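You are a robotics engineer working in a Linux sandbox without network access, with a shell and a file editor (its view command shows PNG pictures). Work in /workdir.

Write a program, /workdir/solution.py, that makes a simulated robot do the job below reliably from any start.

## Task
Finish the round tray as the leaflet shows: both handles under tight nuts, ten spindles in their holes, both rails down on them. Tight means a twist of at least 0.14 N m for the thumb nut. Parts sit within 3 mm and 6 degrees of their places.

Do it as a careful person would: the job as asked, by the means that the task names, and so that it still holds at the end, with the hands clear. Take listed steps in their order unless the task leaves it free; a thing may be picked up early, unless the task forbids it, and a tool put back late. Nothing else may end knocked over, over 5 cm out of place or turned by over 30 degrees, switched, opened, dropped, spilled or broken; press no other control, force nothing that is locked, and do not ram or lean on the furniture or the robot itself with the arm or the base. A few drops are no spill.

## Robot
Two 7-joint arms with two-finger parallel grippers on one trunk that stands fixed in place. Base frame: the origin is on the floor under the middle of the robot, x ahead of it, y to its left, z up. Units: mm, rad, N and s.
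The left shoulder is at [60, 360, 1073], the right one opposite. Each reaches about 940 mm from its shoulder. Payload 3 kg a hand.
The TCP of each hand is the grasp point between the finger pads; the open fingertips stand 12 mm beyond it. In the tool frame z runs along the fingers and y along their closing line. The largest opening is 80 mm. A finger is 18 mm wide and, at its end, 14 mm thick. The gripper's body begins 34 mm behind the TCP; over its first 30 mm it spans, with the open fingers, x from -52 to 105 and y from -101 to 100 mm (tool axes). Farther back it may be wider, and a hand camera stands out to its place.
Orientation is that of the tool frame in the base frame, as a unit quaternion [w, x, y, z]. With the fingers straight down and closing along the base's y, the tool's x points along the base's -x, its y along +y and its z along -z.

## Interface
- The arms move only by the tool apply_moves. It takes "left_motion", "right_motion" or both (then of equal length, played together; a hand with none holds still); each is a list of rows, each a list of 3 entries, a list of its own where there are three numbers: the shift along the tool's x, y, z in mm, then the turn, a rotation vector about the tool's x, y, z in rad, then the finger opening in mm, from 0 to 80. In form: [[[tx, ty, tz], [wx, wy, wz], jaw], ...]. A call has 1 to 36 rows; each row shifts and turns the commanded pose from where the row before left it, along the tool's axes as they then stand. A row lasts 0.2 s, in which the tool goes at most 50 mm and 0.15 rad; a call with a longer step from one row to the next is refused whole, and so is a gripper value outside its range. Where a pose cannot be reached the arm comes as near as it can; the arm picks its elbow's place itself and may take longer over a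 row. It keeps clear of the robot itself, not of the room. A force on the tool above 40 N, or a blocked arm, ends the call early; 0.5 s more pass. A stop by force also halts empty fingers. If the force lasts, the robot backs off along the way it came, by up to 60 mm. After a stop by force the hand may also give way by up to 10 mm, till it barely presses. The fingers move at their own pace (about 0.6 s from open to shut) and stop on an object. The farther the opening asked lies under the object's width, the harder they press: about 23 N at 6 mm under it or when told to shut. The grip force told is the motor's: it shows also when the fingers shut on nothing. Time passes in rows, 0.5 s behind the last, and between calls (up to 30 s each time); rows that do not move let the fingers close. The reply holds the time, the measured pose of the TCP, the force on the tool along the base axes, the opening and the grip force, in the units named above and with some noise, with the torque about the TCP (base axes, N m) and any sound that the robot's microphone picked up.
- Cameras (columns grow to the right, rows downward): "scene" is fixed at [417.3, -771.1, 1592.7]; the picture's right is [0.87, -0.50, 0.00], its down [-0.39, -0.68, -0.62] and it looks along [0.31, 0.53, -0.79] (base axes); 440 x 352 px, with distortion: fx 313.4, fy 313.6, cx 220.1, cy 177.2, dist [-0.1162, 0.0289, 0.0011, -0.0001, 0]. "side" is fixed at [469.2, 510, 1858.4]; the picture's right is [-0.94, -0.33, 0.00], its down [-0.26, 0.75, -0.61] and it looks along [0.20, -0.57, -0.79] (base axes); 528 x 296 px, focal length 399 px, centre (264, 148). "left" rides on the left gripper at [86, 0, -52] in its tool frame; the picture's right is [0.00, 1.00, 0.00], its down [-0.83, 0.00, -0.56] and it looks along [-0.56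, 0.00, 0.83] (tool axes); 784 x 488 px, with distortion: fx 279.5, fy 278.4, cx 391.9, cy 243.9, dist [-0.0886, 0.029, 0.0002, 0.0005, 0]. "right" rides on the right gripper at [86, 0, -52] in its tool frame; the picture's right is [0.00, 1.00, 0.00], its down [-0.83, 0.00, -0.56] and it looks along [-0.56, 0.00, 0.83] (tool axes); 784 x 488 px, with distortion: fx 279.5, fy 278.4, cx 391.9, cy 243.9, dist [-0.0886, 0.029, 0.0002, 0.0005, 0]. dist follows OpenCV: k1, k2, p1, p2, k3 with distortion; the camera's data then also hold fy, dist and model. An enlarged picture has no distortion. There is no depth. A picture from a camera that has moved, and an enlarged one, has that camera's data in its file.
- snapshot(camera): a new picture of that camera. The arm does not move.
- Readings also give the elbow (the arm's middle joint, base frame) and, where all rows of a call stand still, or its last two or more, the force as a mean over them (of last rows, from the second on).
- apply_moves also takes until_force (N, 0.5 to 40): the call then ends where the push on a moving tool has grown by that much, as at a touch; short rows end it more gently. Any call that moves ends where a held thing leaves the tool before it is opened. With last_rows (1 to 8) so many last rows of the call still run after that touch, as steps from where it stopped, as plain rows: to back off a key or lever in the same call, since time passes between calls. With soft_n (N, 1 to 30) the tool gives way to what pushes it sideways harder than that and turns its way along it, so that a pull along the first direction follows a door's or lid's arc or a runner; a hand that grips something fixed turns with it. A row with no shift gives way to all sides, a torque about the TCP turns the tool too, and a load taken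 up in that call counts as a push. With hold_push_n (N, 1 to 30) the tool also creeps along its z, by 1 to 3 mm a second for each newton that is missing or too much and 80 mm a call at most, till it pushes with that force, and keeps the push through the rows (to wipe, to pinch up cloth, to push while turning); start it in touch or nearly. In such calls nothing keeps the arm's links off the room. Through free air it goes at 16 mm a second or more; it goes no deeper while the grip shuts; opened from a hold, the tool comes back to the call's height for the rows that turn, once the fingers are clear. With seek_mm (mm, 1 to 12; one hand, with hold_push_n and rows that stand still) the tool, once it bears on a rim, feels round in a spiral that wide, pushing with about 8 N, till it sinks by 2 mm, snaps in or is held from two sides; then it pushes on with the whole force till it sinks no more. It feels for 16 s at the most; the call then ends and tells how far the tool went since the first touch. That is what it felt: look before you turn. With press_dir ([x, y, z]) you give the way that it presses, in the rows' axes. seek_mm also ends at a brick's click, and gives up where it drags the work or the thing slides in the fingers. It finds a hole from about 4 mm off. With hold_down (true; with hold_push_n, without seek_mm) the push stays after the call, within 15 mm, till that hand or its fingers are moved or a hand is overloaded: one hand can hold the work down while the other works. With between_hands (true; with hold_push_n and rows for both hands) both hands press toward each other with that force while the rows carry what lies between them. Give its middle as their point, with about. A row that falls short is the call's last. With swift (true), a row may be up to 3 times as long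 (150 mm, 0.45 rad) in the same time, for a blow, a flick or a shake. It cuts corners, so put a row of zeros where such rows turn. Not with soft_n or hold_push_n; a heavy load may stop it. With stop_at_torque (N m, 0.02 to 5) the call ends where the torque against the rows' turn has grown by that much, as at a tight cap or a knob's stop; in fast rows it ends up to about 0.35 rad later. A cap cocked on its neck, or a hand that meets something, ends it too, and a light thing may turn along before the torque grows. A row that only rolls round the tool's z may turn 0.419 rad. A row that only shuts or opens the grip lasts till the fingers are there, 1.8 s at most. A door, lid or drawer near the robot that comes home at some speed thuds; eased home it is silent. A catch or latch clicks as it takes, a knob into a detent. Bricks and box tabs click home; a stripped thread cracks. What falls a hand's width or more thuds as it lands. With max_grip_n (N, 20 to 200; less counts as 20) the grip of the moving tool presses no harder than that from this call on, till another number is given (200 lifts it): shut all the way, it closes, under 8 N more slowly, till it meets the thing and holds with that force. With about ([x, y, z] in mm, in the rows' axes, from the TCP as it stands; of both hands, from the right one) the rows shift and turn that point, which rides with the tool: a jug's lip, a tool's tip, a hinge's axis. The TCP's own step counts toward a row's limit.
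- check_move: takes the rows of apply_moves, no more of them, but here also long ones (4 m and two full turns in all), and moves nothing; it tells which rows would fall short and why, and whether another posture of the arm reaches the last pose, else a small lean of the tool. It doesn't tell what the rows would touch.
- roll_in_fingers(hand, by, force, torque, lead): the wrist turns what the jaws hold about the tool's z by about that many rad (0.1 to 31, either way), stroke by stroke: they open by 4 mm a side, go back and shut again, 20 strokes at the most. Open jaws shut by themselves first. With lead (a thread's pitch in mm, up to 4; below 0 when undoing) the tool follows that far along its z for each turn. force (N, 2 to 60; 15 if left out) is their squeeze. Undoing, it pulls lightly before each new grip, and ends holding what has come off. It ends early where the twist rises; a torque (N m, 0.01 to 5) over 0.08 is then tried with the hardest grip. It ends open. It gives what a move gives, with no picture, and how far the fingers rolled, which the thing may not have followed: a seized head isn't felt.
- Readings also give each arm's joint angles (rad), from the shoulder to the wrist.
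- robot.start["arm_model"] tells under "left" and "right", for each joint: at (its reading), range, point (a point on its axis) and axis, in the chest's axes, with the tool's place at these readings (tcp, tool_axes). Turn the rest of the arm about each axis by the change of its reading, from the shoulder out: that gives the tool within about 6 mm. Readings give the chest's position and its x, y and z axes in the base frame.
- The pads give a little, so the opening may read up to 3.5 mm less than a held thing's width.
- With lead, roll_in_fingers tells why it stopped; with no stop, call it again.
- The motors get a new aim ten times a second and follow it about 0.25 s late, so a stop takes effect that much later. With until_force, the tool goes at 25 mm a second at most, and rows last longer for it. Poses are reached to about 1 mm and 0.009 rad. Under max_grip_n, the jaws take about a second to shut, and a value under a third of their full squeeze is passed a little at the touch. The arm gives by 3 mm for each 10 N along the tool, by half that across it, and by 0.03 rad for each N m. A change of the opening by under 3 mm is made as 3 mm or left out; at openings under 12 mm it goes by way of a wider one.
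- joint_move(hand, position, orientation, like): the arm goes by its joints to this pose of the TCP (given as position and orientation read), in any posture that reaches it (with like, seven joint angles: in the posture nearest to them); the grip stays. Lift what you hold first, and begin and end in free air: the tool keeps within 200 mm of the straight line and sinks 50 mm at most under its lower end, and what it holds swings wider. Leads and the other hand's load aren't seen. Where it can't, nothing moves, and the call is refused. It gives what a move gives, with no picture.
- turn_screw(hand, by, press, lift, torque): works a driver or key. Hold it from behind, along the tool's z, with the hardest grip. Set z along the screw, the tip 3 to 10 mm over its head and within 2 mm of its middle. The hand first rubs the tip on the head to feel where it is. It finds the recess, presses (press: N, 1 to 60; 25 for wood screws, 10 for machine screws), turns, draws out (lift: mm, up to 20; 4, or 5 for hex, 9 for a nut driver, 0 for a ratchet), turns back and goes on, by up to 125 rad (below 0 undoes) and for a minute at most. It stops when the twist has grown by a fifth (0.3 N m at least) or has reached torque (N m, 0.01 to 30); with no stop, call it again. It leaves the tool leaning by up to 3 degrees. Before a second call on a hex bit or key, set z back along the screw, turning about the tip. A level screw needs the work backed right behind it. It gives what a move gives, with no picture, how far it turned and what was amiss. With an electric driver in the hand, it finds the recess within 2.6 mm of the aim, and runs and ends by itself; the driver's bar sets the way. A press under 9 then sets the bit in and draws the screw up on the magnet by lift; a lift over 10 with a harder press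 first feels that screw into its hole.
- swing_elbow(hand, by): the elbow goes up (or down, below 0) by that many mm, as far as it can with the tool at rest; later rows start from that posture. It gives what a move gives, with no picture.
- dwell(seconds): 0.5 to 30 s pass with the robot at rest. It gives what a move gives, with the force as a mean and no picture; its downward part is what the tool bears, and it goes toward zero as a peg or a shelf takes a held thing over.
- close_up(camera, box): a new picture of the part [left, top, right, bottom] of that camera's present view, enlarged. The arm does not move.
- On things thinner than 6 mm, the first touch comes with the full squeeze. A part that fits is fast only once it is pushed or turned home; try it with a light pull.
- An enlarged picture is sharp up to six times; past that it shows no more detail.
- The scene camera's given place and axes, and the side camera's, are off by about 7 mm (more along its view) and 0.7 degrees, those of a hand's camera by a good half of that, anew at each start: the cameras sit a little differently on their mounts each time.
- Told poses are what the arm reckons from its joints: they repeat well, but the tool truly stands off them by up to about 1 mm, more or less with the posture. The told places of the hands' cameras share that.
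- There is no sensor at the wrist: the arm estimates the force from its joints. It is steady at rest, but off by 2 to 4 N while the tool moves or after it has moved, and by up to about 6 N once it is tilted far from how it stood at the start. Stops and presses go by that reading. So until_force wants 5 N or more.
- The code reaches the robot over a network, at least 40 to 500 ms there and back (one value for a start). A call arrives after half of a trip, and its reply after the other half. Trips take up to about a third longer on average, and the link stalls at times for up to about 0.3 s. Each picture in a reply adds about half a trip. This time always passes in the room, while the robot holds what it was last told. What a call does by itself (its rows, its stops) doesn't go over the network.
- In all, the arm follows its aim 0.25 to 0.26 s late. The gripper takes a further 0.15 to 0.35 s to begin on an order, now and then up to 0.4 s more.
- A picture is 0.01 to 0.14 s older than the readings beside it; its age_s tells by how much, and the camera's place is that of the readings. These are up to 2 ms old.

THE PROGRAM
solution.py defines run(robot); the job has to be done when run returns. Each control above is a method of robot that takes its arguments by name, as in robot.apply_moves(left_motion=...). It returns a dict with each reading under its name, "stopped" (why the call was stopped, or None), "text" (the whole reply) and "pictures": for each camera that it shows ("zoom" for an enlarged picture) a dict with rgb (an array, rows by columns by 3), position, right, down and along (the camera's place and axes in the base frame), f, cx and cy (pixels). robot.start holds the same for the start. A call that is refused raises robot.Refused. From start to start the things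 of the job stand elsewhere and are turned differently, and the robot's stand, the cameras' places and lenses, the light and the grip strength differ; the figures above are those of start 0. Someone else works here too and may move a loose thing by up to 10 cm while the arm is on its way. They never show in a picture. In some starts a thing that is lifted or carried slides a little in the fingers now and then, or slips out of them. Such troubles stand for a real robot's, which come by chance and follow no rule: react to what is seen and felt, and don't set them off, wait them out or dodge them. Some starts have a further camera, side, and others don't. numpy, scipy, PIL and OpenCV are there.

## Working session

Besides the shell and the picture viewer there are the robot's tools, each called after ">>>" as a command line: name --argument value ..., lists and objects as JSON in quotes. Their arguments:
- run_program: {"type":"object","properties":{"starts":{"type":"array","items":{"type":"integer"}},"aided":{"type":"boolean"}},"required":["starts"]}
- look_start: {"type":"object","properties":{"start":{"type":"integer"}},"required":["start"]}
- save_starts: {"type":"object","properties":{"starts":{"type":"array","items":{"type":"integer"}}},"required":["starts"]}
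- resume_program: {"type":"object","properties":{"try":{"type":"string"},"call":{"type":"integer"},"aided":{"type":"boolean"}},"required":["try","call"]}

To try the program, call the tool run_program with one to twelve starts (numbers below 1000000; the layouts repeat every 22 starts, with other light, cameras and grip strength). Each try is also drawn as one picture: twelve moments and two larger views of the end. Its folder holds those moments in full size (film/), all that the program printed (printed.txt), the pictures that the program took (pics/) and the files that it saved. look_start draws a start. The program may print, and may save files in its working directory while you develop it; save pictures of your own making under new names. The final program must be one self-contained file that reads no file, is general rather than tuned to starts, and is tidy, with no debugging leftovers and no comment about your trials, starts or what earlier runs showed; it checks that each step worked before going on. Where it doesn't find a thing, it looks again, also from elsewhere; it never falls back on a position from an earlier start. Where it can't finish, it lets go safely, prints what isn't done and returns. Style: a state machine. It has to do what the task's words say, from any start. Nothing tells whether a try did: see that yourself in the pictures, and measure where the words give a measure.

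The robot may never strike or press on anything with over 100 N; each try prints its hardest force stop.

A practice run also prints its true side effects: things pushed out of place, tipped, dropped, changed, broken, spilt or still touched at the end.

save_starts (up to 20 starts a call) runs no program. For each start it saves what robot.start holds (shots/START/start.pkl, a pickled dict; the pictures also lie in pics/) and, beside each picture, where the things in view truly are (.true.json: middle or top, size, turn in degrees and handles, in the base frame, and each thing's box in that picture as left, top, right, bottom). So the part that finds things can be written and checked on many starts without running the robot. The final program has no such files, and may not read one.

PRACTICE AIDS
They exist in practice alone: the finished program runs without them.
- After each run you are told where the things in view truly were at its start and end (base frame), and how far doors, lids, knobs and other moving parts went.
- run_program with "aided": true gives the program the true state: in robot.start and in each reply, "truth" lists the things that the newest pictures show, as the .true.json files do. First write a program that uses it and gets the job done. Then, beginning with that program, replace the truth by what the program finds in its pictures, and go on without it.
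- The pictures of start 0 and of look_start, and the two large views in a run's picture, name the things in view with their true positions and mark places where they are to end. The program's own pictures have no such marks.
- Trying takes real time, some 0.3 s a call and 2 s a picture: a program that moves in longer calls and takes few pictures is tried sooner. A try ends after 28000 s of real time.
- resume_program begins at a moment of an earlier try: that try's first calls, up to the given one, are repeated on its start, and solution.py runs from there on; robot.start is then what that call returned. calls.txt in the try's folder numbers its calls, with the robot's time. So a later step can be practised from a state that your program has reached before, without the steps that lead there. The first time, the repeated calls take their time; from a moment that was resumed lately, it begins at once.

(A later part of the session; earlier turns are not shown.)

```bash
cd /workdir && sed -n 520,1000p solution.py
```

```text
    stances=[(0, 0.45), (1.75, 0.2)])
NUT = Kind(
    'nut', nut_shape(), nut_shape(), brass, sure=0.65, apart=18, entry=4.8, wobble=(1, 0.3, 0.005, 0.015),
    rest=(flat(0, 0, 0), [0], LEVELS),
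    tumbles=[(flat(0, 0, 0), [0], LEVELS), (tipped(np.pi, 0, 21), [0], LEVELS),
             (tipped(np.pi / 2, 0, 10.2), every(30), LEVELS)],
    alike=ROUND,
    grips=pinches(tool_at((0, 0, 17), 0), SLIGHT, NUT_WIDTH, NUT_JAW),
    rescues=pinches(tool_at((0, 0, 14), 0), STEEP, NUT_WIDTH, NUT_JAW, pad=(-3, 8))
    + pinches(tool_at((0, 0, 12), 0), ACROSS, NUT_WIDTH, 27, 2.0, pad=(0, 9.5))
    + pinches(tool_at((0, 0, 9.5), 0), np.pi + np.arange(-6, 7) * 0.15, NUT_WIDTH, 27, 2.0, pad=(0, 9.5))
    + pinches(raised(ENDWISE, 10.5), [0], 20.3, NUT_JAW, pad=(0, 8)) + flush(raised(ENDWISE, 10.5), 20.3, 28)
    + flush(tool_at((0, 0, 14), 0), NUT_WIDTH, 27) + flush(flat(0, 0, 9.5), NUT_WIDTH, 27) + slanting(10.5, 21, 24),
    stances=[(0, 0.27), (np.pi / 2, 0.25), (np.pi, 0.1)])
SPINDLE = Kind(
    'spindle', spindle_shape(False), spindle_shape(True), teal, sure=0.75, apart=15, entry=11,
    wobble=(2.5, 2.5, 0.005, 0.06), rest=(flat(0, 0, 17), [0], [HOLDER]),
    tumbles=[(flat(0, 0, 17), [0], ANY_LEVEL), (tipped(np.pi / 2, 0, 8), every(15, 180), ANY_LEVEL)],
    alike=ROUND + [alike @ tipped(np.pi, 0, 0) for alike in ROUND],
    grips=pinches(tool_at((0, 0, 12), 0), SLIGHT, 15.1, 28),
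    rescues=pinches(tool_at((0, 0, 10), 0), STEEP, 15.1, 28, pad=(-5.5, 7.8))
    + [grip for z in (0, 14) for grip in pinches(tool_at((0, 0, z), 0), ACROSS, 15.1, 24, 2.0, pad=(0, 9.5))]
    + pinches(ENDWISE, [0], 55.3, 66, 2.0, pad=(0, 7.8)) + flush(ENDWISE, 55.3, 64) + slanting(0, 16, 24),
    stances=[(np.pi / 2, 0.06)])
RAIL_GRIPS = [grip for a, side in product(np.radians([0, -10, 10, -20, 20]), (1, -1)) for grip in pinches(
    tool_at((HOLE_RING * (np.cos(a) - 1), HOLE_RING * np.sin(a), 15.5), a + side * np.pi / 2),
    SLIGHT, 20.2, 32, 2 * abs(a))]
RAIL = Kind(
    'rail', rail_shape(), rail_shape(), dark, sure=0.76, apart=22, entry=11, wobble=(1, 0.3, 0.007, 0.03),
    rest=(flat(0, 0, 0), every(4), LEVELS),
    tumbles=[(flat(0, 0, 0), every(6), np.arange(0, 92, 7))],
    alike=[flat(0, 0, 0)], grips=RAIL_GRIPS, rescues=[], stances=[(0, 0.06)])
KINDS = (HANDLE, NUT, SPINDLE, RAIL)

NUT_SET_ON, NUT_DOWN, PITCH, NUT_TWIST = 10.0, 4.0, 1.0, 0.145


@dataclass(eq=False)
class Part:
    kind: Kind
    pose: np.ndarray

    @property
    def at(self):
        return self.pose[:3, 3]


@dataclass(eq=False)
class Seat:
    name: str
    kind: Kind
    place: np.ndarray       # in the tray's frame
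    filled: bool = False
    done: bool = False
    tries: int = 0
    bias: float = None      # by how much the camera overrates the height of its nut


def board_under(points, margins, height):
    """Points on the top of an oblong board that stands out by two margins round some things, the long way first."""
    middle, size, degrees = cv2.minAreaRect(np.float32(points)[:, :2].copy())
    halves = np.array(size) / 2 + (margins if size[0] > size[1] else margins[::-1])
    top = block(*(np.linspace(-half, half, int(half / 2.5)) for half in halves), [height])
    return carry(flat(*middle, 0, np.radians(degrees)), top)


def leaflet():
    """The seats in the order in which the leaflet fills them."""
    sides = (('left', 122), ('right', -122))
    seats = [Seat(f'{side} handle', HANDLE, flat(0, y, 0)) for side, y in sides]
    seats += [Seat(f'{row} {side} nut', NUT, flat(x, y, NUT_SET_ON))
              for row, x in (('near', -58), ('far', 58)) for side, y in sides]
    for row, holes, yaw in (('far', HOLES[:5], 0), ('near', HOLES[5:], np.pi)):
        seats += [Seat(f'{row} spindle {k + 1}', SPINDLE, flat(*hole, 17)) for k, hole in enumerate(holes)]
        seats.append(Seat(f'{row} rail', RAIL, flat(*holes[2], 34, yaw)))
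    return seats


# ---------------------------------------------------------------- the arm

class Arm:
    """One arm. It keeps track of the commanded pose and turns goals into rows."""

    def __init__(self, robot, side):
        self.robot, self.side, self.jaw = robot, side, 80.0
        self.read(robot.start)

    def read(self, reply, aim=None):
        w, x, y, z = reply[self.side + '_orientation']
        self.tool = pose(Rotation.from_quat([x, y, z, w]).as_matrix(), reply[self.side + '_position'])
        self.width = reply[self.side + '_width']
        self.stopped = reply['stopped']
        self.astray = aim is not None and (bool(self.stopped) or norm(offset(aim, self.tool)[:3]) > 4)
        self.aim = self.tool if aim is None or self.astray else aim @ nudge(0.4 * offset(aim, self.tool))

    def play(self, steps, jaws, **guard):
        """Plays steps (shift and turn) with their openings, one a row. Tells whether the arm got to the end."""
        for first in range(0, len(steps), 36):
            rows, aim = [], self.aim
            for step, jaw in zip(steps[first:first + 36], jaws[first:]):
                rows.append([step[:3].tolist(), step[3:].tolist(), float(jaw)])
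                aim = aim @ nudge(step)
            self.jaw = rows[-1][2]
            self.read(self.robot.apply_moves(**{self.side + '_motion': rows}, **guard), aim)
            if self.astray:
                return False
        return True

    def move(self, *goals, step=30.0, jaw=None, rest=0, **guard):
        """Goes to the goals one after the other, along straight lines, and then rests for so many rows."""
        steps, aim = [], self.aim
        for goal in goals:
            for waypoint in between(aim, goal, step):
                exact = offset(aim, waypoint)
                steps.append(np.concatenate([exact[:3].round(1), exact[3:].round(3)]))
                aim = aim @ nudge(steps[-1])
        steps += [np.zeros(6)] * rest
        return self.play(steps, [self.jaw if jaw is None else jaw] * len(steps), **guard)

    def set_jaw(self, jaw, **guard):
        return self.move(jaw=jaw, rest=2, **guard)


# ---------------------------------------------------------------- choosing how to hold

FINGERTIPS, FINGERS = 13.0, slice(6)


@cache
def hand_boxes(jaw):
    """The hand in the tool's axes, as the low and the high corners of boxes."""
    half = jaw / 2
    finger = [((-9.5, half, -11), (9.5, half + 14.5, FINGERTIPS)), ((-11, half + 5, -18), (11, half + 22, -11)),
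              ((-12, half + 5, -34), (12, half + 26, -18))]
    other = [((x0, -y1, z0), (x1, -y0, z1)) for (x0, y0, z0), (x1, y1, z1) in finger]
    body, back = ((-20, -105, -112), (20, 105, -34)), ((-52, -18, -100), (-20, 18, -45))
    camera, wrist = ((20, -15, -100), (105, 15, -49)), ((-48, -90, -260), (48, 90, -105))
    return np.array([*finger, *other, body, back, camera, wrist], float)


def lowest(tool, jaw, boxes=slice(None)):
    """The height of the hand's lowest point."""
    return tool[2, 3] + (hand_boxes(jaw)[boxes] * tool[2, :3]).min(1).sum(1).min()


def stretch(tool):
    """How far the arm is stretched, from the shoulder to the wrist."""
    way = tool[:3, 3] - 207 * tool[:3, 2] - SHOULDER
    along = way @ tool[:3, 2]
    return np.hypot(along, norm(way - along * tool[:3, 2]) - 88)


def strain(tool):
    """How awkward a pose is for the arm: endless where it is out of reach."""
    length = stretch(tool)
    if length > 706 or tool[2, 2] > -np.cos(1.0):
        return np.inf
    yaw, lean = yaw_and_lean(tool)
    roll = yaw - bearing(tool[:3, 3])
    if not -1.9 < roll < 3.55:
        return np.inf
    return 4 * norm(lean) + 3 * min(tool[2, 0], 0) ** 2 + 0.05 * abs(roll - 1.5) + 0.06 * max(length - 694, 0)


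def crowding(tool, jaw, obstacles, target):
    """How close the hand comes to the obstacles on its way down, and how much they hide the target."""
    boxes = hand_boxes(jaw)
    points = carry(inv(tool), np.vstack([obstacles[obstacles[:, 2] > tool[2, 3] - 70 + rise] - rise * UP
                                         for rise in (0, 15, 30, 50)]))[:, None]
    gap = norm(np.maximum(np.maximum(boxes[:, 0] - points, points - boxes[:, 1]), 0), axis=2).min(initial=50)
    if gap < 1.5:
        return np.inf
    sight = carry(raised(tool, 20), CAMERA[:3, 3]) - target
    along = (obstacles - target) @ sight / norm(sight)
    beside = norm(np.cross(obstacles - target, sight / norm(sight)), axis=1)[along > 12].min(initial=50)
    return 0.025 * max(11 - gap, 0) ** 2 + 0.1 * max(12 - beside, 0)


@dataclass(eq=False)
class Plan:
    cost: float = np.inf
    grip: Grip = None
    start: np.ndarray = None    # the part's pose, as the grip counts it
    seat: Seat = None           # the seat that it goes to, if any
    goal: np.ndarray = None     # its turn in that seat, or else the pose in which it is set down


class Planner:
    """Chooses how to take a part and where to bring it. It shuns the poses in which the tool has missed."""

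    def __init__(self, part, obstacles, table, misses, push):
        self.part, self.kind, self.floor = part, part.kind, part.kind.bottom(part.pose)
        self.obstacles, self.table, self.misses, self.push = obstacles, table, misses, push

    def round_about(self, point, floor):
        """The obstacles near a point, without the floor right under it."""
        distances = norm(self.obstacles - point, axis=1)
        return self.obstacles[(distances < 220) & ((self.obstacles[:, 2] > floor + 3) | (distances > 55))]

    def best(self, poses, grip, near, floor, push=0.0, bound=np.inf):
        """The cost and the index of that pose of the part which suits a grip best."""
        options = [(strain(flat(push, 0, 0) @ tool), index, tool)
                   for index, tool in enumerate(where @ grip.tool for where in poses)
                   if lowest(tool, grip.jaw, FINGERS) > floor + 1.5 and lowest(tool, grip.jaw) > self.table + 1.5]
        best = bound, None
        for cost, index, tool in sorted(options):
            if cost < best[0]:
                misses = sum(norm((tool - miss)[:3] * (1, 1, 1, 0.03)) < 0.7 for miss in self.misses)
                cost += crowding(tool, grip.jaw, near, carry(tool, (0, 0, 10))) + (4 * misses if misses < 3 else np.inf)
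                best = (cost, index) if cost < best[0] else best
        return best

    def taking(self, grip):
        starts = [self.part.pose @ alike for alike in self.kind.alike]
        cost, index = self.best(starts, grip, self.round_about(self.part.at, self.floor), self.floor, self.push)
        return Plan() if index is None else Plan(cost + grip.dislike, grip, starts[index])

    def holding(self):
        """The best plan that only takes hold."""
        return min(map(self.taking, self.kind.grips), key=lambda plan: plan.cost)

    def seating(self, grips, tray, seats):
        """The best plan that ends in one of the seats."""
        best = Plan()
        for grip in grips:
            lean = np.pi - tilt(grip.tool)
            plan = self.taking(grip) if lean < 1 and 4 * lean + grip.dislike < best.cost else Plan()
            for seat in seats if plan.cost < best.cost else ():
                goals = [tray @ seat.place @ alike for alike in self.kind.alike]
                near = self.round_about(goals[0][:3, 3], -np.inf)
                cost, index = self.best(goals, grip, near, self.table, bound=best.cost - plan.cost)
                if index is not None:
                    best = Plan(plan.cost + cost, grip, plan.start, seat, self.kind.alike[index])
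        return best

    def staging(self, spots):
        """The best plan that sets the part down on one of the spots, the earlier the better, upright if it can."""
        best = Plan()
        plans = sorted(map(self.taking, self.kind.grips + self.kind.rescues), key=lambda plan: plan.cost)
        for rank, spot in enumerate(spots):
            near = self.round_about(spot, spot[2])
            standing = near[near[:, 2] > spot[2] + 3, :2]
            for plan in plans:
                for dislike, stance in self.stances(plan.grip) if plan.cost < best.cost else ():
                    spare = best.cost - plan.cost - dislike - rank
                    goals = [flat(*spot, yaw) @ stance for yaw in every(30) if spare > 0]
                    goals = [goal for goal in goals if self.suits(goal, standing)]
                    cost, index = self.best(goals, plan.grip, near, spot[2], bound=spare)
                    if index is not None:
                        best = Plan(plan.cost + dislike + rank + cost, plan.grip, plan.start, None, goals[index])
        return best

    def stances(self, grip):
        """The poses, over the origin, in which the part can be let go, each after how much that is disliked."""
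        for lean, (angle, slack) in product(np.arange(-12, 13) * 0.08, self.kind.stances):
            where = tool_at((0, 0, 0), 0, (lean, 0)) @ inv(grip.tool)
            if abs(tilt(where) - angle) < slack:
                foot = np.array([*self.kind.middle(where)[:2], self.kind.bottom(where)])
                yield 10 * angle + 6 * abs(tilt(where) - angle), flat(*-foot) @ where

    def suits(self, goal, standing):
        """Whether the part has room in this pose. If it lies, its top must face the robot, or it can't be raised."""
        return ((abs(goal[2, 2]) > 0.7 or goal[0, 2] < -0.9)
                and norm(standing[:, None] - carry(goal, self.kind.within)[:, :2], axis=2).min(initial=50) > 24)
# ---------------------------------------------------------------- the job

class State(Enum):
    PARK_LEFT = auto()
    FIND_TRAY = auto()
    CALIBRATE = auto()
    CHOOSE = auto()
    SEARCH = auto()
    SLIDE_TRAY = auto()
    PICK = auto()
    SLIDE_HOLDER = auto()
    LIFT = auto()
    SET_DOWN = auto()
    PLACE = auto()
    CHECK = auto()
    RUN_DOWN = auto()
    TIGHTEN = auto()
    INSPECT = auto()
    LEAVE = auto()


LOOKOUTS = [(620, -300), (560, 0), (560, -600), (420, -300)]
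STATIONS = [(-70, 280), (-20, -300), (0, 0), (0, 150), (0, -150), (-60, -500), (-140, 400)]
SPOTS = [(0, 0, 0), (50, 0, 0), (0, 50, 0), (0, -50, 0), (-50, 0, 0), (-100, 0, 0)]
DETOURS = [(-110, -65, 0), (0, -65, 0)]
MOST_TRIES, MOST_STEPS = 10, 600
RAIL_GAP, STROKE = 1.0, 0.72
FALL = PITCH * STROKE / np.pi


class Job:
    """Each state is a method that does one step, checks it, and returns the next state."""

    def __init__(self, robot):
        self.robot, self.arm = robot, Arm(robot, 'right')
        self.mount = np.zeros(6)
        self.tray = self.home = None
        self.seats, self.loose = leaflet(), []
        self.rows = self.seats[6:12], self.seats[12:]
        self.holder = self.board = np.zeros((0, 3))
        self.seat = self.part = self.plan = self.hold = None
        self.leads, self.misses, self.searches = [], [], 0
        self.tray_slid, self.holder_slid = np.zeros(3), np.zeros(3)
        self.shift = self.anchor = None
        self.slides = self.detour = self.inspections = 0

    def run(self):
        state, steps = State.PARK_LEFT, 0
        try:
            while state is not State.LEAVE and steps < MOST_STEPS:
                state, steps = getattr(self, state.name.lower())(), steps + 1
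        except self.robot.Refused as refusal:
            print(f'The robot refused a call: {refusal}')
        self.leave()

    # ---- what is known

    @property
    def table(self):
        return self.tray[2, 3] - TRAY_HEIGHT

    def seated(self, but=None):
        return [Part(seat.kind, self.tray @ seat.place) for seat in self.seats if seat.filled and seat is not but]

    def loose_of(self, kind):
        return [part for part in self.loose if part.kind is kind]

    def racked(self):
        """The spindles that stand in their holder."""
        return [part for part in self.loose_of(SPINDLE)
                if abs(part.pose[2, 2]) > 0.99 and abs(part.at[2] - self.table - HOLDER - 17) < 4]

    def on_tray(self, part):
        return norm((part.pose - self.tray)[:2, 3]) < TRAY_RADIUS and part.at[2] > self.tray[2, 3] - 8

    def missing(self, kind):
        return sum(seat.kind is kind and not seat.filled for seat in self.seats) - len(self.loose_of(kind))

    def tray_shape(self, rows, edge=()):
        """The tray with all that is seated on it. Its outline is that of the rows' holes and spindles, and the edge."""
        marks = [seat for row in rows for seat in row[:-1]]
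        return Shape([(carry(seat.place, cloud), tone if seat in marks else None)
                      for seat in self.seats if seat.filled for cloud, tone in seat.kind.shape.solids],
                     [(HOLE + (*seat.place[:2, 3], 0), DARK) for seat in marks] + list(edge))

    def others(self, where):
        """The solids of the parts round the one at this pose."""
        return [cloud for part in self.loose + self.seated() if 8 < norm(part.at - where[:3, 3]) < 260
                for cloud in part.kind.shape.clouds(part.pose)]

    def hiders(self, where):
        """What may hide a part at this pose."""
        board = carry(self.tray, np.vstack([ring(TRAY_RADIUS, z, 64) for z in (0, -12)]))
        return self.others(where) + ([board] if norm((where - self.tray)[:2, 3]) > TRAY_RADIUS else [])

    def obstacles(self, but):
        """Points on the tops of the tray and the boards, and on all parts but one."""
        clouds = [carry(self.tray, ring(radius, 0, int(radius * 1.2))) for radius in np.arange(5, TRAY_RADIUS + 1, 5)]
        clouds += [self.holder, self.board]
        for part in self.loose + self.seated():
            clouds += part.kind.held.clouds(part.pose) if norm(part.at - but.at) > 8 else []
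        points = np.vstack(clouds)
        return points[np.unique((points / 2.5).round(), axis=0, return_index=True)[1]]

    # ---- looking

    def look(self):
        return View(self.robot.snapshot(camera='right')['pictures']['right'], self.mount, self.arm.width)

    def look_closer(self, view, point, half):
        """An enlarged picture of so many mm round a point, from where the view was taken."""
        size = np.array(view.rgb.shape[1::-1])
        reach = np.clip(half * view.focal[0] / view.depth(point), 42, size[1] / 2 - 1) * size / size[1]
        middle = np.clip(view.project(point), reach, size - reach)
        box = [int(edge) for edge in (*(middle - reach), *(middle + reach))]
        return View(self.robot.close_up(camera='right', box=box)['pictures']['zoom'], self.mount, self.arm.width)

    def look_round(self, point, half=None):
        """Four views from over a point, or from as near to it as the arm reaches; enlarged, if half is given."""
        way = point[:2] - SHOULDER[:2]
        spot = [*(SHOULDER[:2] + way * np.clip(norm(way), 480, 770) / norm(way)), self.tray[2, 3] + 190]
        yaws = bearing(spot) + np.pi / 2 * np.arange(-1, 3)
        views = []
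        for yaw in yaws if yaw_and_lean(self.arm.aim)[0] < yaws.mean() else yaws[::-1]:
            self.travel(tool_at(spot, yaw), jaw=80 if self.hold is None else None)
            view = self.look()
            views.append(view if half is None else self.look_closer(view, point, half))
        return views

    def in_hand(self, view):
        return [] if self.hold is None else self.part.kind.held.clouds(view.tool @ self.hold)

    def seek_tray(self, views, middle, levels):
        """The tray's pose, roughly, from its pale rim and the dark of its holes and of what is seated on it."""
        cuts = Cuts(views, white, middle, 420, 4)
        rims = np.array([np.mean([ramp(cuts.mean_at([inner]) - cuts.mean_at([outer]), 0.02, 0.1)
                                  for inner, outer in zip(ring(155, z, 60), ring(165, z, 60))], axis=0)
                         for z in levels])
        level, *spot = np.unravel_index(rims.argmax(), rims.shape)
        if rims.max() < 0.55:
            return None
        marks = [(*hole, 0) for hole in HOLES] + [cloud.mean(0) for cloud, _ in self.tray_shape(()).solids]
        turns = [flat(*cuts.grid[tuple(spot)], levels[level], yaw) for yaw in every(1, 180) - np.pi / 2]
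        places = np.array([carry(frame, marks) for frame in turns])
        spots = [cv2.GaussianBlur(dark(view.rgb).astype(np.float32), (0, 0), 4) for view in views]
        return turns[sum(sample(image, view.project(places)).sum(1) for image, view in zip(spots, views)).argmax()]

    def follow_tray(self, views, reach=3.0, rows=None):
        """Fits the tray where it was last seen. Tells whether it is still there."""
        hiders = self.in_hand(views[0]) + [cloud for part in self.loose for cloud in part.kind.shape.clouds(part.pose)]
        guess = flat(*self.tray[:2, 3], self.home[2, 3], heading(self.tray))
        found, whole = fit(views, self.tray_shape(rows or self.rows, TRAY_EDGE), guess,
                           (reach, reach, 1.2, 0, 0, reach / 150), reach, hiders)
        _, marks = fit(views, self.tray_shape(rows or self.rows), found, np.zeros(6), 1.0, hiders)
        there = whole > 0.7 and marks > 0.55
        if there:
            self.tray = found
        return there

    def best_turn(self, views, tray):
        """The holes of a row are evenly spaced, so that a fit may be out by some holes. This sets it right."""
        shape = self.tray_shape(self.rows)
        return max((tray @ flat(0, 0, 0, angle) for angle in sorted(ROW, key=abs)),
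                   key=lambda where: fit(views, shape, where, np.zeros(6), 1.0)[1])

    def follow_hole(self, view):
        """Sets the tray's place by the hole that is to be filled, since the spindles round it may lean."""
        hole = self.tray @ flat(*self.seat.place[:2, 3], 0)
        found, share = fit([view], Shape(rims=[(HOLE, DARK)]), hole, (1.5, 1.5, 0, 0, 0, 0), 2.0,
                           self.in_hand(view) + self.others(hole))
        if share > 0.8:
            self.tray = flat(*(found - hole)[:3, 3]) @ self.tray

    def refind_tray(self):
        """Seeks the tray round its last place. One row has to do where the other has been upset."""
        last = self.tray
        for aside in ((0, 0, 0), (-90, 0, 0), (0, 120, 0), (0, -120, 0)):
            views = self.look_round(last[:3, 3] + aside)
            guesses = self.seek_tray(views, last[:3, 3], [last[2, 3]]), last
            for rows, self.tray in product((self.rows, self.rows[:1], self.rows[1:]), guesses):
                if self.tray is not None and self.follow_tray(views, 7.0, rows):
                    self.tray = self.best_turn(views, self.tray)
                    if self.follow_tray(views, 3.0, rows):
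                        return True
        return False

    def refit(self, views, kind, guess, spread=(3, 3, 0.7, 0, 0, 0.05), doubt=1.0):
        """The best fit of a part near a guess, after its share."""
        hiders, best = self.hiders(guess), (0.0, guess)
        for reach in (4.0, 2.0, 7.0):
            found, share = fit(views, kind.shape, guess, spread, reach, hiders)
            best = (share, found) if share > best[0] else best
            if not kind.sure - doubt < best[0] < kind.sure + 0.12:
                break
        return best

    def follow_part(self, views, part, doubt=0.2):
        """Fits a part where it was last seen. Tells whether it is still there."""
        share, found = self.refit(views, part.kind, part.pose)
        if share > part.kind.sure - doubt:
            part.pose = found
        return share > part.kind.sure - doubt

    def follow_hold(self, views):
        """Fits the held part, which may have slid or pivoted between the fingers."""
        tool, kind = views[0].tool, self.part.kind
        guess, hiders = tool @ self.hold, self.others(tool @ self.hold)
        about = flat(*tool[:3, 3], yaw_and_lean(tool)[0])
        forth, down, roll, pitch = kind.wobble
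        starts = [(0, 0, tilt, (forth, 0.6, down, roll, pitch, 0.008), 2.5) for tilt in (0, 0.13, -0.13, 0.26, -0.26)]
        starts += [(ahead, drop, 0, (3, 1, 3, 2 * roll, 0.12, 0.04), 4.0)
                   for ahead in (0, 5, -5) for drop in (0, 3, 6, 10, 14, 18, -5)]
        best, share = guess, 0.0
        for ahead, drop, tilt, spread, reach in starts:
            start = about @ nudge([ahead, 0, -drop, 0, tilt, 0]) @ inv(about) @ guess
            found, other = fit(views, kind.held, start, spread, reach, hiders, about)
            if other > share + 0.05:
```

```bash
cd /workdir && sed -n 1000,1572p solution.py
```

```text
            if other > share + 0.05:
                best, share = found, other
            if share > kind.sure + 0.14:
                break
        if share > kind.sure - 0.15:
            self.hold = inv(tool) @ best
        return share > kind.sure - 0.15

    def look_at_hold(self):
        views = [self.look()]
        if self.part.kind in (NUT, SPINDLE):
            views.append(self.look_closer(views[0], carry(views[0].tool, (0, 0, 12)), 30))
        return views

    def sits(self, views, seat):
        """Whether the views show a part in the seat."""
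        goal = self.tray @ seat.place
        share, found = self.refit(views, seat.kind, goal, (1, 1, 2, 0.04, 0.04, 0.01))
        miss = offset(goal, found)
        return bool(share > seat.kind.sure - 0.15 and norm(miss[:3]) < 2.4 and norm(miss[3:5]) < 0.09)

    def review(self, views):
        """Notes which spindles and rails are in their seats. A rail over an empty seat has to come off again."""
        for row in self.rows:
            for seat in row[:-1]:
                seat.filled = seat.done = self.sits(views, seat)
            row[-1].filled = row[-1].done = all(seat.filled for seat in row) and self.sits(views, row[-1])

    def is_new(self, kind, where, apart):
        return all(norm(part.at - where[:3, 3]) > apart for part in self.loose + self.seated() if part.kind is kind)

    def find(self, views, kind, middle):
        """Looks for missing parts of a kind that stand as they were laid out, but not where the tool has missed."""
        cuts = Cuts(views, kind.tint, middle, 300, 2.5)
        rest, turns, levels = kind.rest
        matches = [match for level in levels
                   for match in cuts.matches(kind.stencils(rest, turns, [self.table + level]), 0.48, kind.apart)]
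        for guess, _ in sorted(matches, key=lambda match: -match[1])[:40]:
            missed = any(norm((miss - guess)[:2, 3]) < kind.apart for miss in self.misses)
            buried = norm((guess - self.tray)[:2, 3]) < TRAY_RADIUS and kind.bottom(guess) < self.tray[2, 3] - 15
            if self.missing(kind) > 0 and self.is_new(kind, guess, kind.apart) and not (missed or buried):
                share, found = self.refit(views, kind, guess, doubt=0.2)
                if share > kind.sure and self.is_new(kind, found, kind.apart / 2):
                    self.loose.append(Part(kind, found))

    def fit_fallen(self, views, kind, guess):
        """The best fit of a part that may lie any way near a guess, after its share."""
        middle, hiders, fits = kind.middle(guess), self.hiders(guess), []
        if kind is NUT:
            rests = [flat(0, 0, 0, yaw) @ rest for rest, turns, _ in kind.tumbles for yaw in turns]
            starts, sway = [flat(*middle - kind.middle(rest)) @ rest for rest in rests], 0.0
        else:
            starts, sway = [swung(guess, way, middle) for way in [(0, 0, 0), *ring(0.35, 0, 4)]], 0.3
        for start in starts:
            rough, _ = fit(views, kind.shape, start, (5, 5, 6, sway, sway, 0.15), 7.0, hiders, flat(*middle))
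            found, share = fit(views, kind.shape, rough, (3, 3, 3, sway / 3, sway / 3, 0.1), 3.0, hiders, flat(*middle))
            # Only its height tells whether a nut stands on its foot or on its head.
            afloat = abs(kind.bottom(found) - self.table - np.array(LEVELS)).min() if kind is NUT else 0
            fits.append((share - 0.025 * min(afloat, 3.5) - 0.001 * len(fits), share, found))
        _, share, found = max(fits, key=lambda result: result[0])
        if kind in (NUT, SPINDLE):
            found = flat(*found[:3, 3], np.arctan2(found[1, 2], found[0, 2])) @ tipped(0, tilt(found), 0)
        return share, found

    def find_fallen(self, views, kind, middle):
        """Looks for missing parts of a kind that lie anyhow, and looks closely at the likeliest places."""
        known = [cloud for part in self.loose + self.seated() for cloud in part.kind.shape.clouds(part.pose)]
        cuts = Cuts(views, kind.tint, middle, 300, 2.5, known)
        matches = [match for rest, turns, levels in kind.tumbles for match in islice(
            cuts.matches(kind.stencils(rest, turns, self.table + np.array(levels)), 0.25, kind.apart), 12)]
        guesses = [guess for guess, _ in sorted(matches, key=lambda match: -match[1]) if self.is_new(kind, guess, 12)]
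        fits = [self.fit_fallen(views, kind, guess) for guess in guesses[:10]]
        fits = [(share, found) for share, found in fits
                if share > kind.sure - 0.2 and cuts.shows(carry(found, kind.within)) > 0.45]
        examined = []
        for _, guess in sorted(fits, key=lambda result: -result[0]):
            point = kind.middle(guess)
            if self.missing(kind) > 0 and len(examined) < 4 and all(norm(point - at) > kind.apart for at in examined):
                examined.append(point)
                reach = norm(np.vstack(kind.held.clouds(guess)) - point, axis=1).max() + 12
                share, found = self.fit_fallen(self.look_round(point, reach), kind, guess)
                if share > kind.sure - (0.2 if kind in (NUT, SPINDLE) else 0.05) and self.is_new(kind, found, 12):
                    self.loose.append(Part(kind, found))

    def find_cocked(self, views, seat):
        """Looks for a part that hangs askew on its seat."""
        kind, goal = seat.kind, self.tray @ seat.place
        corners = np.vstack(kind.shape.clouds(goal))
        foot = flat(*goal[:2, 3], corners[:, 2].min())
        tilt = min(10 / norm(corners[:, :2] - goal[:2, 3], axis=1).max(), 0.3)
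        tilts = [(0, 0, 0), *ring(tilt, 0, 8)]
        guesses = [foot @ pose(turn(way), (0, 0, kind.entry * lift)) @ inv(foot) @ goal
                   for way in tilts for lift in (0.2, 0.7)]
        fits = [fit(views, kind.shape, guess, (2, 2, 3, tilt / 2, tilt / 2, 0.02), 4.0, self.hiders(goal))
                for guess in guesses]
        found, share = max(fits, key=lambda result: result[1])
        if share > kind.sure:
            self.loose.append(Part(kind, found))

    # ---- moving

    def cruising(self, tool, top):
        """The pose, raised till the hand and what it holds pass over the height top."""
        held = [] if self.hold is None else self.part.kind.held.clouds(tool @ self.hold)
        bottom = min([lowest(tool, self.arm.jaw)] + [cloud[:, 2].min() for cloud in held])
        return raised(tool, max(top + 18 - bottom, 0))

    def travel(self, goal, jaw=None):
        """Goes up, and then over the goal. A part is carried no higher than its way needs."""
        top = self.tray[2, 3] + 76
        if self.hold is not None:
            way = np.linspace(self.arm.aim[:2, 3], goal[:2, 3], 20)
            points = self.obstacles(self.part)
            top = points[norm(points[:, None, :2] - way, axis=2).min(1) < 135, 2].max(initial=top - 76 + STUD_HEIGHT)
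        over = self.cruising(self.arm.aim, top)
        if over[2, 3] > self.arm.aim[2, 3] + 3 and not self.arm.move(over, step=18):
            return False
        path = [self.cruising(tool, top) for tool in between(over, self.cruising(goal, top), 30)]
        return self.arm.move(*path, jaw=jaw, rest=3)

    def lower(self, goal, step=5.0, rest=2):
        return self.arm.move(goal, step=step, rest=rest, until_force=10)

    def holding(self):
        return abs(self.arm.width - self.plan.grip.width) < 3.0

    def take_hold(self):
        """Looks twice on the way down to the chosen part, and shuts the fingers on it. Tells whether they hold it."""
        part, grip, arm = self.part, self.plan.grip, self.arm
        if (self.travel(part.pose @ grip.tool, jaw=grip.jaw) and self.follow_part([self.look()], part)
                and self.lower(backed(part.pose @ grip.tool, 30)) and self.follow_part([self.look()], part)
                and self.lower(backed(part.pose @ grip.tool, 20), rest=0)
                and self.lower(part.pose @ grip.tool, step=4)):
            arm.set_jaw(0)
            if self.holding():
                self.hold = nudge(offset(arm.tool, part.pose @ grip.tool) * (1, 0, 1, 0, 1, 0)) @ inv(grip.tool)
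                return True
            arm.set_jaw(grip.jaw)
        self.misses.append(part.pose @ grip.tool)
        return False

    def let_go(self):
        self.arm.move(self.arm.tool, rest=1)
        self.arm.set_jaw(min(max(self.plan.grip.jaw, self.arm.width + 8), 80))
        self.hold = None

    def put_back(self):
        """Sets the held part down where it was taken."""
        goal = self.part.pose @ inv(self.hold)
        self.travel(goal)
        self.arm.move(goal, step=3, until_force=7)
        self.let_go()

    def lose(self, where):
        """Gives up the chosen part and has it looked for again. A rail may also have upset its spindles."""
        if self.hold is not None:
            self.let_go()
        self.loose = [part for part in self.loose if part is not self.part]
        if self.part.kind is RAIL and norm((where - self.tray[:3, 3])[:2]) > 50:
            self.leads.append(self.tray[:3, 3])
        self.leads.append(where)
        return State.SEARCH

    def draw(self, slack):
        """Draws what is held along the table, and backs off to take the load off it. Returns the way gone."""
        start = self.arm.tool[:3, 3]
        self.arm.move(flat(*self.shift) @ self.arm.aim, step=3, rest=2, until_force=22)
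        self.arm.move(flat(*-slack * self.shift / norm(self.shift)) @ self.arm.tool, rest=1)
        return (self.arm.tool[:3, 3] - start) * (1, 1, 0)

    def planner(self, part):
        push = 0.0 if self.shift is None else max(self.shift[0], 0)
        return Planner(part, self.obstacles(part), self.table, self.misses, push)

    def adopt(self, part, plan):
        """Makes a plan the current one, if it can be carried out."""
        if plan.grip is not None:
            self.part, self.plan, part.pose, self.seat = part, plan, plan.start, plan.seat or self.seat
        return plan.grip is not None

    # ---- the states

    def park_left(self):
        left = Arm(self.robot, 'left')
        left.move(pose(left.tool[:3, :3], SHOULDER * (1, -1, 1) + (340, 60, -20)))
        return State.FIND_TRAY

    def find_tray(self):
        height = SHOULDER[2] - 20
        for x, y in LOOKOUTS:
            views = []
            for aside in (-130, 130):
                self.arm.move(tool_at((x, y + aside, height), 0), rest=2)
                views.append(self.look())
            self.tray = self.seek_tray(views, (x + 130, y), height - np.arange(150, 420, 8))
            if self.tray is not None:
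                return State.CALIBRATE
        return State.LEAVE

    def calibrate(self):
        """Finds how the camera sits on the hand, from upright and leaning views of the tray."""
        views = self.look_round(self.tray[:3, 3])
        for spot, lean in (((-40, -40, 140), (0, -0.35)), ((-20, 0, 140), (0.4, 0)), ((-40, 40, 140), (0, 0.35))):
            self.arm.move(tool_at(self.tray[:3, 3] + spot, np.pi, lean), rest=3)
            views.append(self.look())
        rough = self.seek_tray(views[:4], self.tray[:3, 3], self.tray[2, 3] + np.arange(-24, 25, 4))
        found, share = self.tray if rough is None else rough, 0.0
        for reach in (12, 6, 2):
            found, share = fit(views, self.tray_shape(self.rows, TRAY_EDGE), found, (6, 6, 6, 0, 0, 0.04), reach,
                               play=(4, 4, 4, 0.01, 0.01, 0.01))
            found = self.best_turn(views, found)
        if share < 0.8:
            self.searches += 1
            return State.FIND_TRAY if self.searches < MOST_TRIES else State.LEAVE
        self.mount, self.tray, self.home, self.searches = views[0].mount, found, found, 0
        self.leads = [self.home[:3, 3] + (*station, 0) for station in STATIONS[:2]]
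        return State.SEARCH

    def search(self):
        """Looks round each lead, and finds the parts there anew."""
        while self.leads:
            views = self.look_round(self.leads.pop(0))
            middle = views[0].tool[:3, 3]
            aside = norm((middle - self.tray[:3, 3])[:2])
            if aside < 400 and not self.follow_tray(views) and not self.refind_tray():
                return State.LEAVE
            self.loose = [part for part in self.loose
                          if norm((part.at - middle)[:2]) > 240 or self.follow_part(views, part, 0.05)]
            if aside < 60 and self.seat is not None:
                self.review(views)
            for seat in self.seats if aside < 200 and self.seat is not None else ():
                if seat.kind is RAIL and not seat.filled and self.missing(RAIL) > 0:
                    self.find_cocked(views, seat)
            for kind in KINDS:
                if self.missing(kind) > 0 and (kind is not NUT or self.seat is None):
                    self.find(views, kind, middle)
            for kind in KINDS[::-1] if self.seat is not None else ():
                if self.missing(kind) > 0:
                    self.find_fallen(views, kind, middle)
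        self.note_boards()
        return State.CHOOSE

    def note_boards(self):
        """The outlines of the spindles' holder and of the other board follow from the parts laid out on them."""
        spindles, nuts = ([part.at for part in parts] for parts in (self.racked(), self.loose_of(NUT)))
        if len(spindles) > 7 and not len(self.holder):
            self.holder = np.vstack([board_under(spindles, (25, 30), self.table + HOLDER),
                                     board_under(spindles + nuts, (30, 35), self.table + BOARD)])
        others = self.loose_of(RAIL) + self.loose_of(HANDLE)
        if len(others) > 2 and not len(self.board):
            points = np.vstack([cloud for part in others for cloud in part.kind.shape.clouds(part.pose)])
            self.board = board_under(points, (30, 13), self.table + BOARD)

    def choose(self):
        """Decides on the next step."""
        seat = self.seat = next((seat for seat in self.seats if not seat.done), None) or self.seat
        if self.leads:
            return State.SEARCH
        self.shift = self.tray_shift()
        if self.shift is not None:
            return State.SLIDE_TRAY
        if seat.done:
            return State.INSPECT
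        if seat.tries >= MOST_TRIES:
            return State.LEAVE
        if seat.filled:
            return State.RUN_DOWN
        if any(self.adopt(part, plan) for part, plan in self.plans(seat)):
            seat.tries += 1
            return State.PICK
        if self.searches >= len(STATIONS):
            if self.detour == len(DETOURS) or not all(seat.done for seat in self.seats[:4]):
                return State.LEAVE
            # What is missing or cannot be taken may lie under the tray.
            self.detour, self.searches = self.detour + 1, 0
            return State.CHOOSE
        self.leads.append(self.home[:3, 3] + (*STATIONS[self.searches], 0))
        self.searches += 1
        return State.SEARCH

    def plans(self, seat):
        """Parts and plans that lead toward filling a seat, best first.
< truncated lines 283-285 >
...t can."""
        kind, racked = seat.kind, self.racked() if seat.kind is SPINDLE else []
        for part in self.loose:
            if part.kind is not kind and self.on_tray(part) and len(self.board):
                yield part, self.planner(part).staging(self.board.mean(0) + np.array(SPOTS[:5]) * 1.3)
        parts = [part for part in self.loose_of(kind) if part not in racked]
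        blocking = [part for part in parts if norm((part.pose - self.tray @ seat.place)[:2, 3]) < 20]
        parts.sort(key=lambda part: (abs(part.pose[2, 2]) > 0.99, norm((part.at - SHOULDER)[:2])))
        for part in blocking or parts:
            planner = self.planner(part)
            yield part, planner.seating(kind.grips, self.tray, [seat])
            if kind is SPINDLE:
                for row in self.rows:
                    yield part, planner.seating(kind.rescues, self.tray, [hole for hole in row[:-1] if not hole.filled])
            yield part, planner.staging(carry(self.tray, SPOTS[::-1] if kind in (HANDLE, NUT) else SPOTS))
        for part, self.shift in self.from_holder(racked) if racked and not blocking else ():
            yield part, self.planner(part).seating(kind.grips, self.tray, [seat])

    def from_holder(self, racked):
        """The spindles of the holder, best first, each with the way that the holder is to be drawn by it.

        The holder is drawn within reach by the first of its spindles and pushed back by the last, both near its
        middle."""
        if self.anchor is None:
            self.anchor = np.mean([part.at for part in racked], axis=0) - (35, 0, 0)
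        racked.sort(key=lambda part: norm(part.at - self.anchor))
        shift = self.holder_shift(racked)
        farthest = sorted(racked[1:], key=lambda part: -norm((part.at - SHOULDER)[:2]))
        drawing = [] if shift is None else [(part, shift) for part in racked]
        return drawing + [(part, None) for part in farthest + racked[:1]]

    def holder_shift(self, racked):
        spare = min(SHOULDER[0] + np.sqrt(max(845 ** 2 - (part.at[1] - SHOULDER[1]) ** 2, 0)) - part.at[0]
                    for part in racked)
        if len(racked) == 1 and self.holder_slid[0] < -20:
            return np.array([min(-self.holder_slid[0], spare), -self.holder_slid[1], 0]) if spare > 5 else None
        way = min(12 - spare, self.anchor[0] - SHOULDER[0] - 560)
        return np.array([-way, 0, 0]) if spare < -8 and way > 12 else None

    def tray_shift(self):
        """The far seats are out of reach till the tray is drawn nearer; afterwards it goes back."""
        if self.slides >= 14 or not all(seat.done for seat in self.seats[:4]):
            return None
        if self.detour:
            way = DETOURS[self.detour - 1] - self.tray_slid
            return way if norm(way) > 20 else None
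        if all(seat.done for seat in self.seats if seat.place[0, 3] > 0):
            return -self.tray_slid if norm(self.tray_slid) > 20 else None
        excess = max(norm((carry(self.tray, (*hole, 0)) - SHOULDER)[:2]) for hole in HOLES) - 780
        return np.array([-excess - 16, 0, 0]) if excess > 0 else None

    def slide_tray(self):
        """Draws the tray by the handle whose pull turns it the straighter."""
        self.slides += 1
        handles = [part for part in self.seated() if part.kind is HANDLE]
        turning = np.sign(self.shift[0]) * (heading(self.tray) - heading(self.home) + 0.01)
        handles.sort(key=lambda part: -turning * part.at[1])
        before = self.tray[:3, 3]
        held = any(self.adopt(handle, self.planner(handle).holding()) for handle in handles) and self.take_hold()
        if held:
            self.tray = flat(*self.draw(1)) @ self.tray
            self.let_go()
            self.arm.move(raised(self.arm.aim, 30), step=8)
        if not self.refind_tray():
            return State.LEAVE
        if held:
            self.tray_slid += (self.tray[:3, 3] - before) * (1, 1, 0)
        self.leads += [part.at for part in self.loose if norm((part.at - before)[:2]) < TRAY_RADIUS + 20][:1]
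        return State.CHOOSE

    def pick(self):
        if self.seat.kind is NUT:
            self.seat.place[2, 3], self.seat.bias = NUT_SET_ON, None
        if not self.take_hold():
            return self.lose(self.part.at)
        return State.LIFT if self.shift is None else State.SLIDE_HOLDER

    def slide_holder(self):
        """Draws the holder by the spindle in hand, which is then lifted out of it."""
        way = self.draw(3.5)
        self.holder, self.holder_slid, self.anchor = self.holder + way, self.holder_slid + way, self.anchor + way
        for part in self.racked():
            part.pose = flat(*way) @ part.pose
        if len(self.racked()) > 1:
            self.leads.append(self.anchor + (35, 0, 0))
        return State.LIFT

    def lift(self):
        """Lifts the part, after drawing it out from under the tray's rim if it lies there."""
        self.loose.remove(self.part)
        points = np.vstack(self.part.kind.held.clouds(self.part.pose)) - self.tray[:3, 3]
        covered = TRAY_RADIUS + 8 - norm(points[points[:, 2] < -15, :2], axis=1).min(initial=np.inf)
        if covered > 0:
            outward = points.mean(0) * (1, 1, 0)
            self.arm.move(flat(*covered * outward / norm(outward) + 2 * UP) @ self.arm.aim, step=3, until_force=10)
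        if not (self.arm.move(raised(self.arm.aim, 15), step=3) and self.holding()):
            return self.lose(self.part.at)
        return State.SET_DOWN if self.plan.seat is None else State.PLACE

    def set_down(self):
        """Sets the held part down on a free spot, from where it is taken anew."""
        goal, cleared = self.plan.goal @ inv(self.hold), self.on_tray(self.part)
        if not (self.travel(goal) and self.holding()):
            return self.lose(self.arm.tool[:3, 3])
        if self.lower(raised(goal, 5)):
            self.arm.move(raised(goal, -3), step=0.5, until_force=5)
        self.let_go()
        self.arm.move(backed(self.arm.aim, 25), step=5)
        self.leads += [self.plan.goal[:3, 3]] + ([self.tray[:3, 3]] if cleared and self.part.kind is RAIL else [])
        self.detour = self.searches = 0
        return State.CHOOSE

    def seat_pose(self, height=0.0):
        """Where the tool is when the held part stands so high over its seat."""
        return raised(self.tray @ self.seat.place @ self.plan.goal @ inv(self.hold), height)

    def place(self):
        """Brings the held part over its seat, sets it in and lets go."""
        for attempt in range(4):
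            if not (self.travel(self.seat_pose()) and self.holding()):
                break
            views = self.look_at_hold()
            self.follow_hold(views)
            if not self.follow_tray(views[:1], 4.0):
                if not self.refind_tray():
                    return State.LEAVE
            elif self.insert(confirmed=attempt > 0):
                self.let_go()
                return State.CHECK
            if not self.holding():
                break
        if self.holding():
            self.put_back()
        return self.lose(self.arm.tool[:3, 3])

    def insert(self, confirmed):
        """Aims anew and lowers the part, a little aside if it has caught before. Tells whether it is down.

        It must be felt to bear on its seat, as a spindle that falls the last millimetre may bounce out. Only a rail is
        let go just over its seat: pressed, it can make the spindles spring away."""
        arm, kind = self.arm, self.seat.kind
        for aside in ((0, 0), (0, 0), (1.2, 0), (-1.2, 0), (0, 1), (0, -1)):
            if not (self.lower(self.seat_pose(kind.entry + 12), rest=3) and self.holding()):
                return False
            views = self.look_at_hold()
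            # From low down little may show of the tray; then a second look from above has to do.
            if not (self.follow_hold(views) and (self.follow_tray(views[:1], 2.0) or confirmed)):
                return False
            if kind is SPINDLE:
                self.follow_hole(views[0])
            beside = flat(*carry(flat(0, 0, 0, yaw_and_lean(arm.aim)[0]), (*aside, 0)))
            free = (self.lower(beside @ self.seat_pose(kind.entry + 3), step=4)
                    and arm.move(beside @ self.seat_pose(2), step=1.2, until_force=5 if kind is RAIL else 7))
            if free and kind is RAIL:
                arm.move(beside @ self.seat_pose(RAIL_GAP), step=0.6, rest=1, until_force=5)
            elif free:
                arm.move(raised(arm.aim, -7), step=0.4, until_force=5)
            touching = bool(arm.stopped) or kind is RAIL
            if not (self.holding() and self.follow_hold(self.look_at_hold())):
                return False
            left = (arm.tool - self.seat_pose())[2, 3]
            if left < 2.2 and touching:
                return True
            arm.move(raised(arm.tool, kind.entry + 3 - left), step=2)
            if kind is NUT and abs(left - kind.entry) < 3:
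                # How high it has caught tells better than its size how far it is from the camera.
                sight = self.hold[:3, 3] - CAMERA[:3, 3]
                self.hold = flat(*sight * (left - kind.entry) / sight[2]) @ self.hold
        return False

    def check(self):
        seat = self.seat
        self.arm.move(raised(self.arm.aim, 20), step=5)
        self.arm.move(raised(self.arm.aim, 25), step=15, rest=3)
        seat.filled = True
        views = [self.look()]
        if not (self.follow_tray(views) and self.sits(views, seat)):
            seat.filled = self.refind_tray() and self.sits(self.look_round(self.tray[:3, 3]), seat)
        if not seat.filled:
            return self.lose(self.tray[:3, 3])
        if seat in self.rows[1] and not self.rows[0][-1].done:
            # A spindle that could only be raised in a hole of the later row goes on from there.
            seat.filled = False
            self.loose.append(Part(SPINDLE, self.tray @ seat.place))
        seat.done, seat.tries, self.searches, self.detour = seat.filled and seat.kind is not NUT, 0, 0, 0
        return State.CHOOSE

    def over_nut(self, height, roll):
        return tool_at(carry(self.tray, (*self.seat.place[:2, 3], height)), heading(self.tray) + roll)

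    def measure_nut(self):
        """Looks at the nut from over it, and notes how high it stands. Tells whether it was seen."""
        seat, arm = self.seat, self.arm
        over = self.over_nut(62, STROKE)
        if norm((arm.tool - over)[:2, 3]) > 10:
            self.travel(over, jaw=NUT_JAW)
        elif arm.tool[2, 3] < over[2, 3] - 20:
            arm.move(raised(arm.aim, 22), step=8)
        if not arm.move(over, step=10, jaw=NUT_JAW, rest=3, until_force=10):
            return False
        views = [self.look()]
        if not self.follow_tray(views):
            return False
        views.append(self.look_closer(views[0], carry(self.tray @ seat.place, (0, 0, 10)), 25))
        share, found = self.refit(views, NUT, self.tray @ seat.place, (0.3, 0.3, 4, 0, 0, 0))
        if share < NUT.sure - 0.13:
            return False
        height = found[2, 3] - self.tray[2, 3]
        seat.bias = height - NUT_SET_ON if seat.bias is None else seat.bias
        seat.place[2, 3] = height - seat.bias
        return True

    def straddle_nut(self):
        """Sets the open fingers round the nut, at the start of a stroke. Tells whether the tray is as expected."""
        goal = self.over_nut(max(self.seat.place[2, 3] + 17, 21), STROKE)
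        return self.arm.move(goal, step=5, jaw=27, rest=2, until_force=10) and self.follow_tray([self.look()])

    def run_down(self):
        """Spins the nut till it is nearly home, in strokes short enough to miss the handle's bow."""
        seat = self.seat
        seat.tries += 1
        if not self.measure_nut():
            if not self.refind_tray():
                return State.LEAVE
            seat.filled = self.sits(self.look_round(self.tray[:3, 3]), seat)
            return State.CHOOSE
        strokes = int((seat.place[2, 3] - NUT_DOWN - 0.45) / FALL)
        if strokes < 3:
            return State.TIGHTEN
        roll = np.array([0, 0, 0, 0, 0, STROKE / 2])
        stroke, jaws = [0 * roll, *[roll] * 4, 0 * roll, *[-roll] * 4], [0] * 5 + [27] * 5
        for count in map(len, np.array_split(range(strokes), -(-strokes // 3))):
            if not (self.straddle_nut() and self.arm.play(stroke * count, jaws * count)):
                break
            seat.place[2, 3] -= count * FALL
        return State.CHOOSE

    def tighten(self):
        """Turns the nut home till its twist is felt, and then on with a firm grip."""
        seat, arm = self.seat, self.arm
        for _ in range(7):
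            if not self.straddle_nut():
                return State.CHOOSE
            arm.read(self.robot.roll_in_fingers(hand='right', by=2 * STROKE, lead=PITCH, torque=NUT_TWIST))
            arm.jaw, seat.place[2, 3] = NUT_JAW, max(seat.place[2, 3] - FALL, NUT_DOWN)
            if 'torque' in (arm.stopped or ''):
                break
        wrung = self.wring() and self.wring()
        seat.done = wrung and self.measure_nut() and bool(seat.place[2, 3] < NUT_DOWN + 0.8)
        return State.CHOOSE

    def wring(self):
        """Turns the nut in short steps till the fingers slide over it or the tray begins to turn along."""
        arm = self.arm
        held = self.straddle_nut() and arm.set_jaw(0, max_grip_n=30) and abs(arm.width - NUT_WIDTH) < 2
        before = heading(self.tray)
        for _ in range(4 if held else 0):
            if not (arm.play([np.array([0, 0, 0, 0, 0, 0.22])], [0]) and self.follow_tray([self.look()], 4.0)
                    and abs(heading(self.tray) - before) < 0.04):
                break
        arm.set_jaw(NUT_JAW, max_grip_n=200)
        return bool(held)

    def inspect(self):
        """Looks at the finished tray from all sides, and takes up again whatever is not in its seat."""
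        self.inspections += 1
        views = self.look_round(self.tray[:3, 3])
        if not self.follow_tray(views) and self.refind_tray():
            views = self.look_round(self.tray[:3, 3])
        self.review(views)
        if all(seat.done for seat in self.seats) or self.inspections > 2:
            for seat in self.seats[:6]:
                seat.done = self.sits(views, seat)
            return State.LEAVE
        self.leads.append(self.tray[:3, 3])
        return State.CHOOSE

    def leave(self):
        """Sets down what is still held, takes the hand clear and tells what is left to do."""
        if self.hold is not None:
            self.put_back()
        if self.tray is not None:
            self.travel(tool_at(SHOULDER + (440, 0, -50), 0))
        undone = [seat.name for seat in self.seats if not seat.done]
        print('Not done: ' + ', '.join(undone) + '.' if undone else 'The tray is finished.')


def run(robot):
    Job(robot).run()
```

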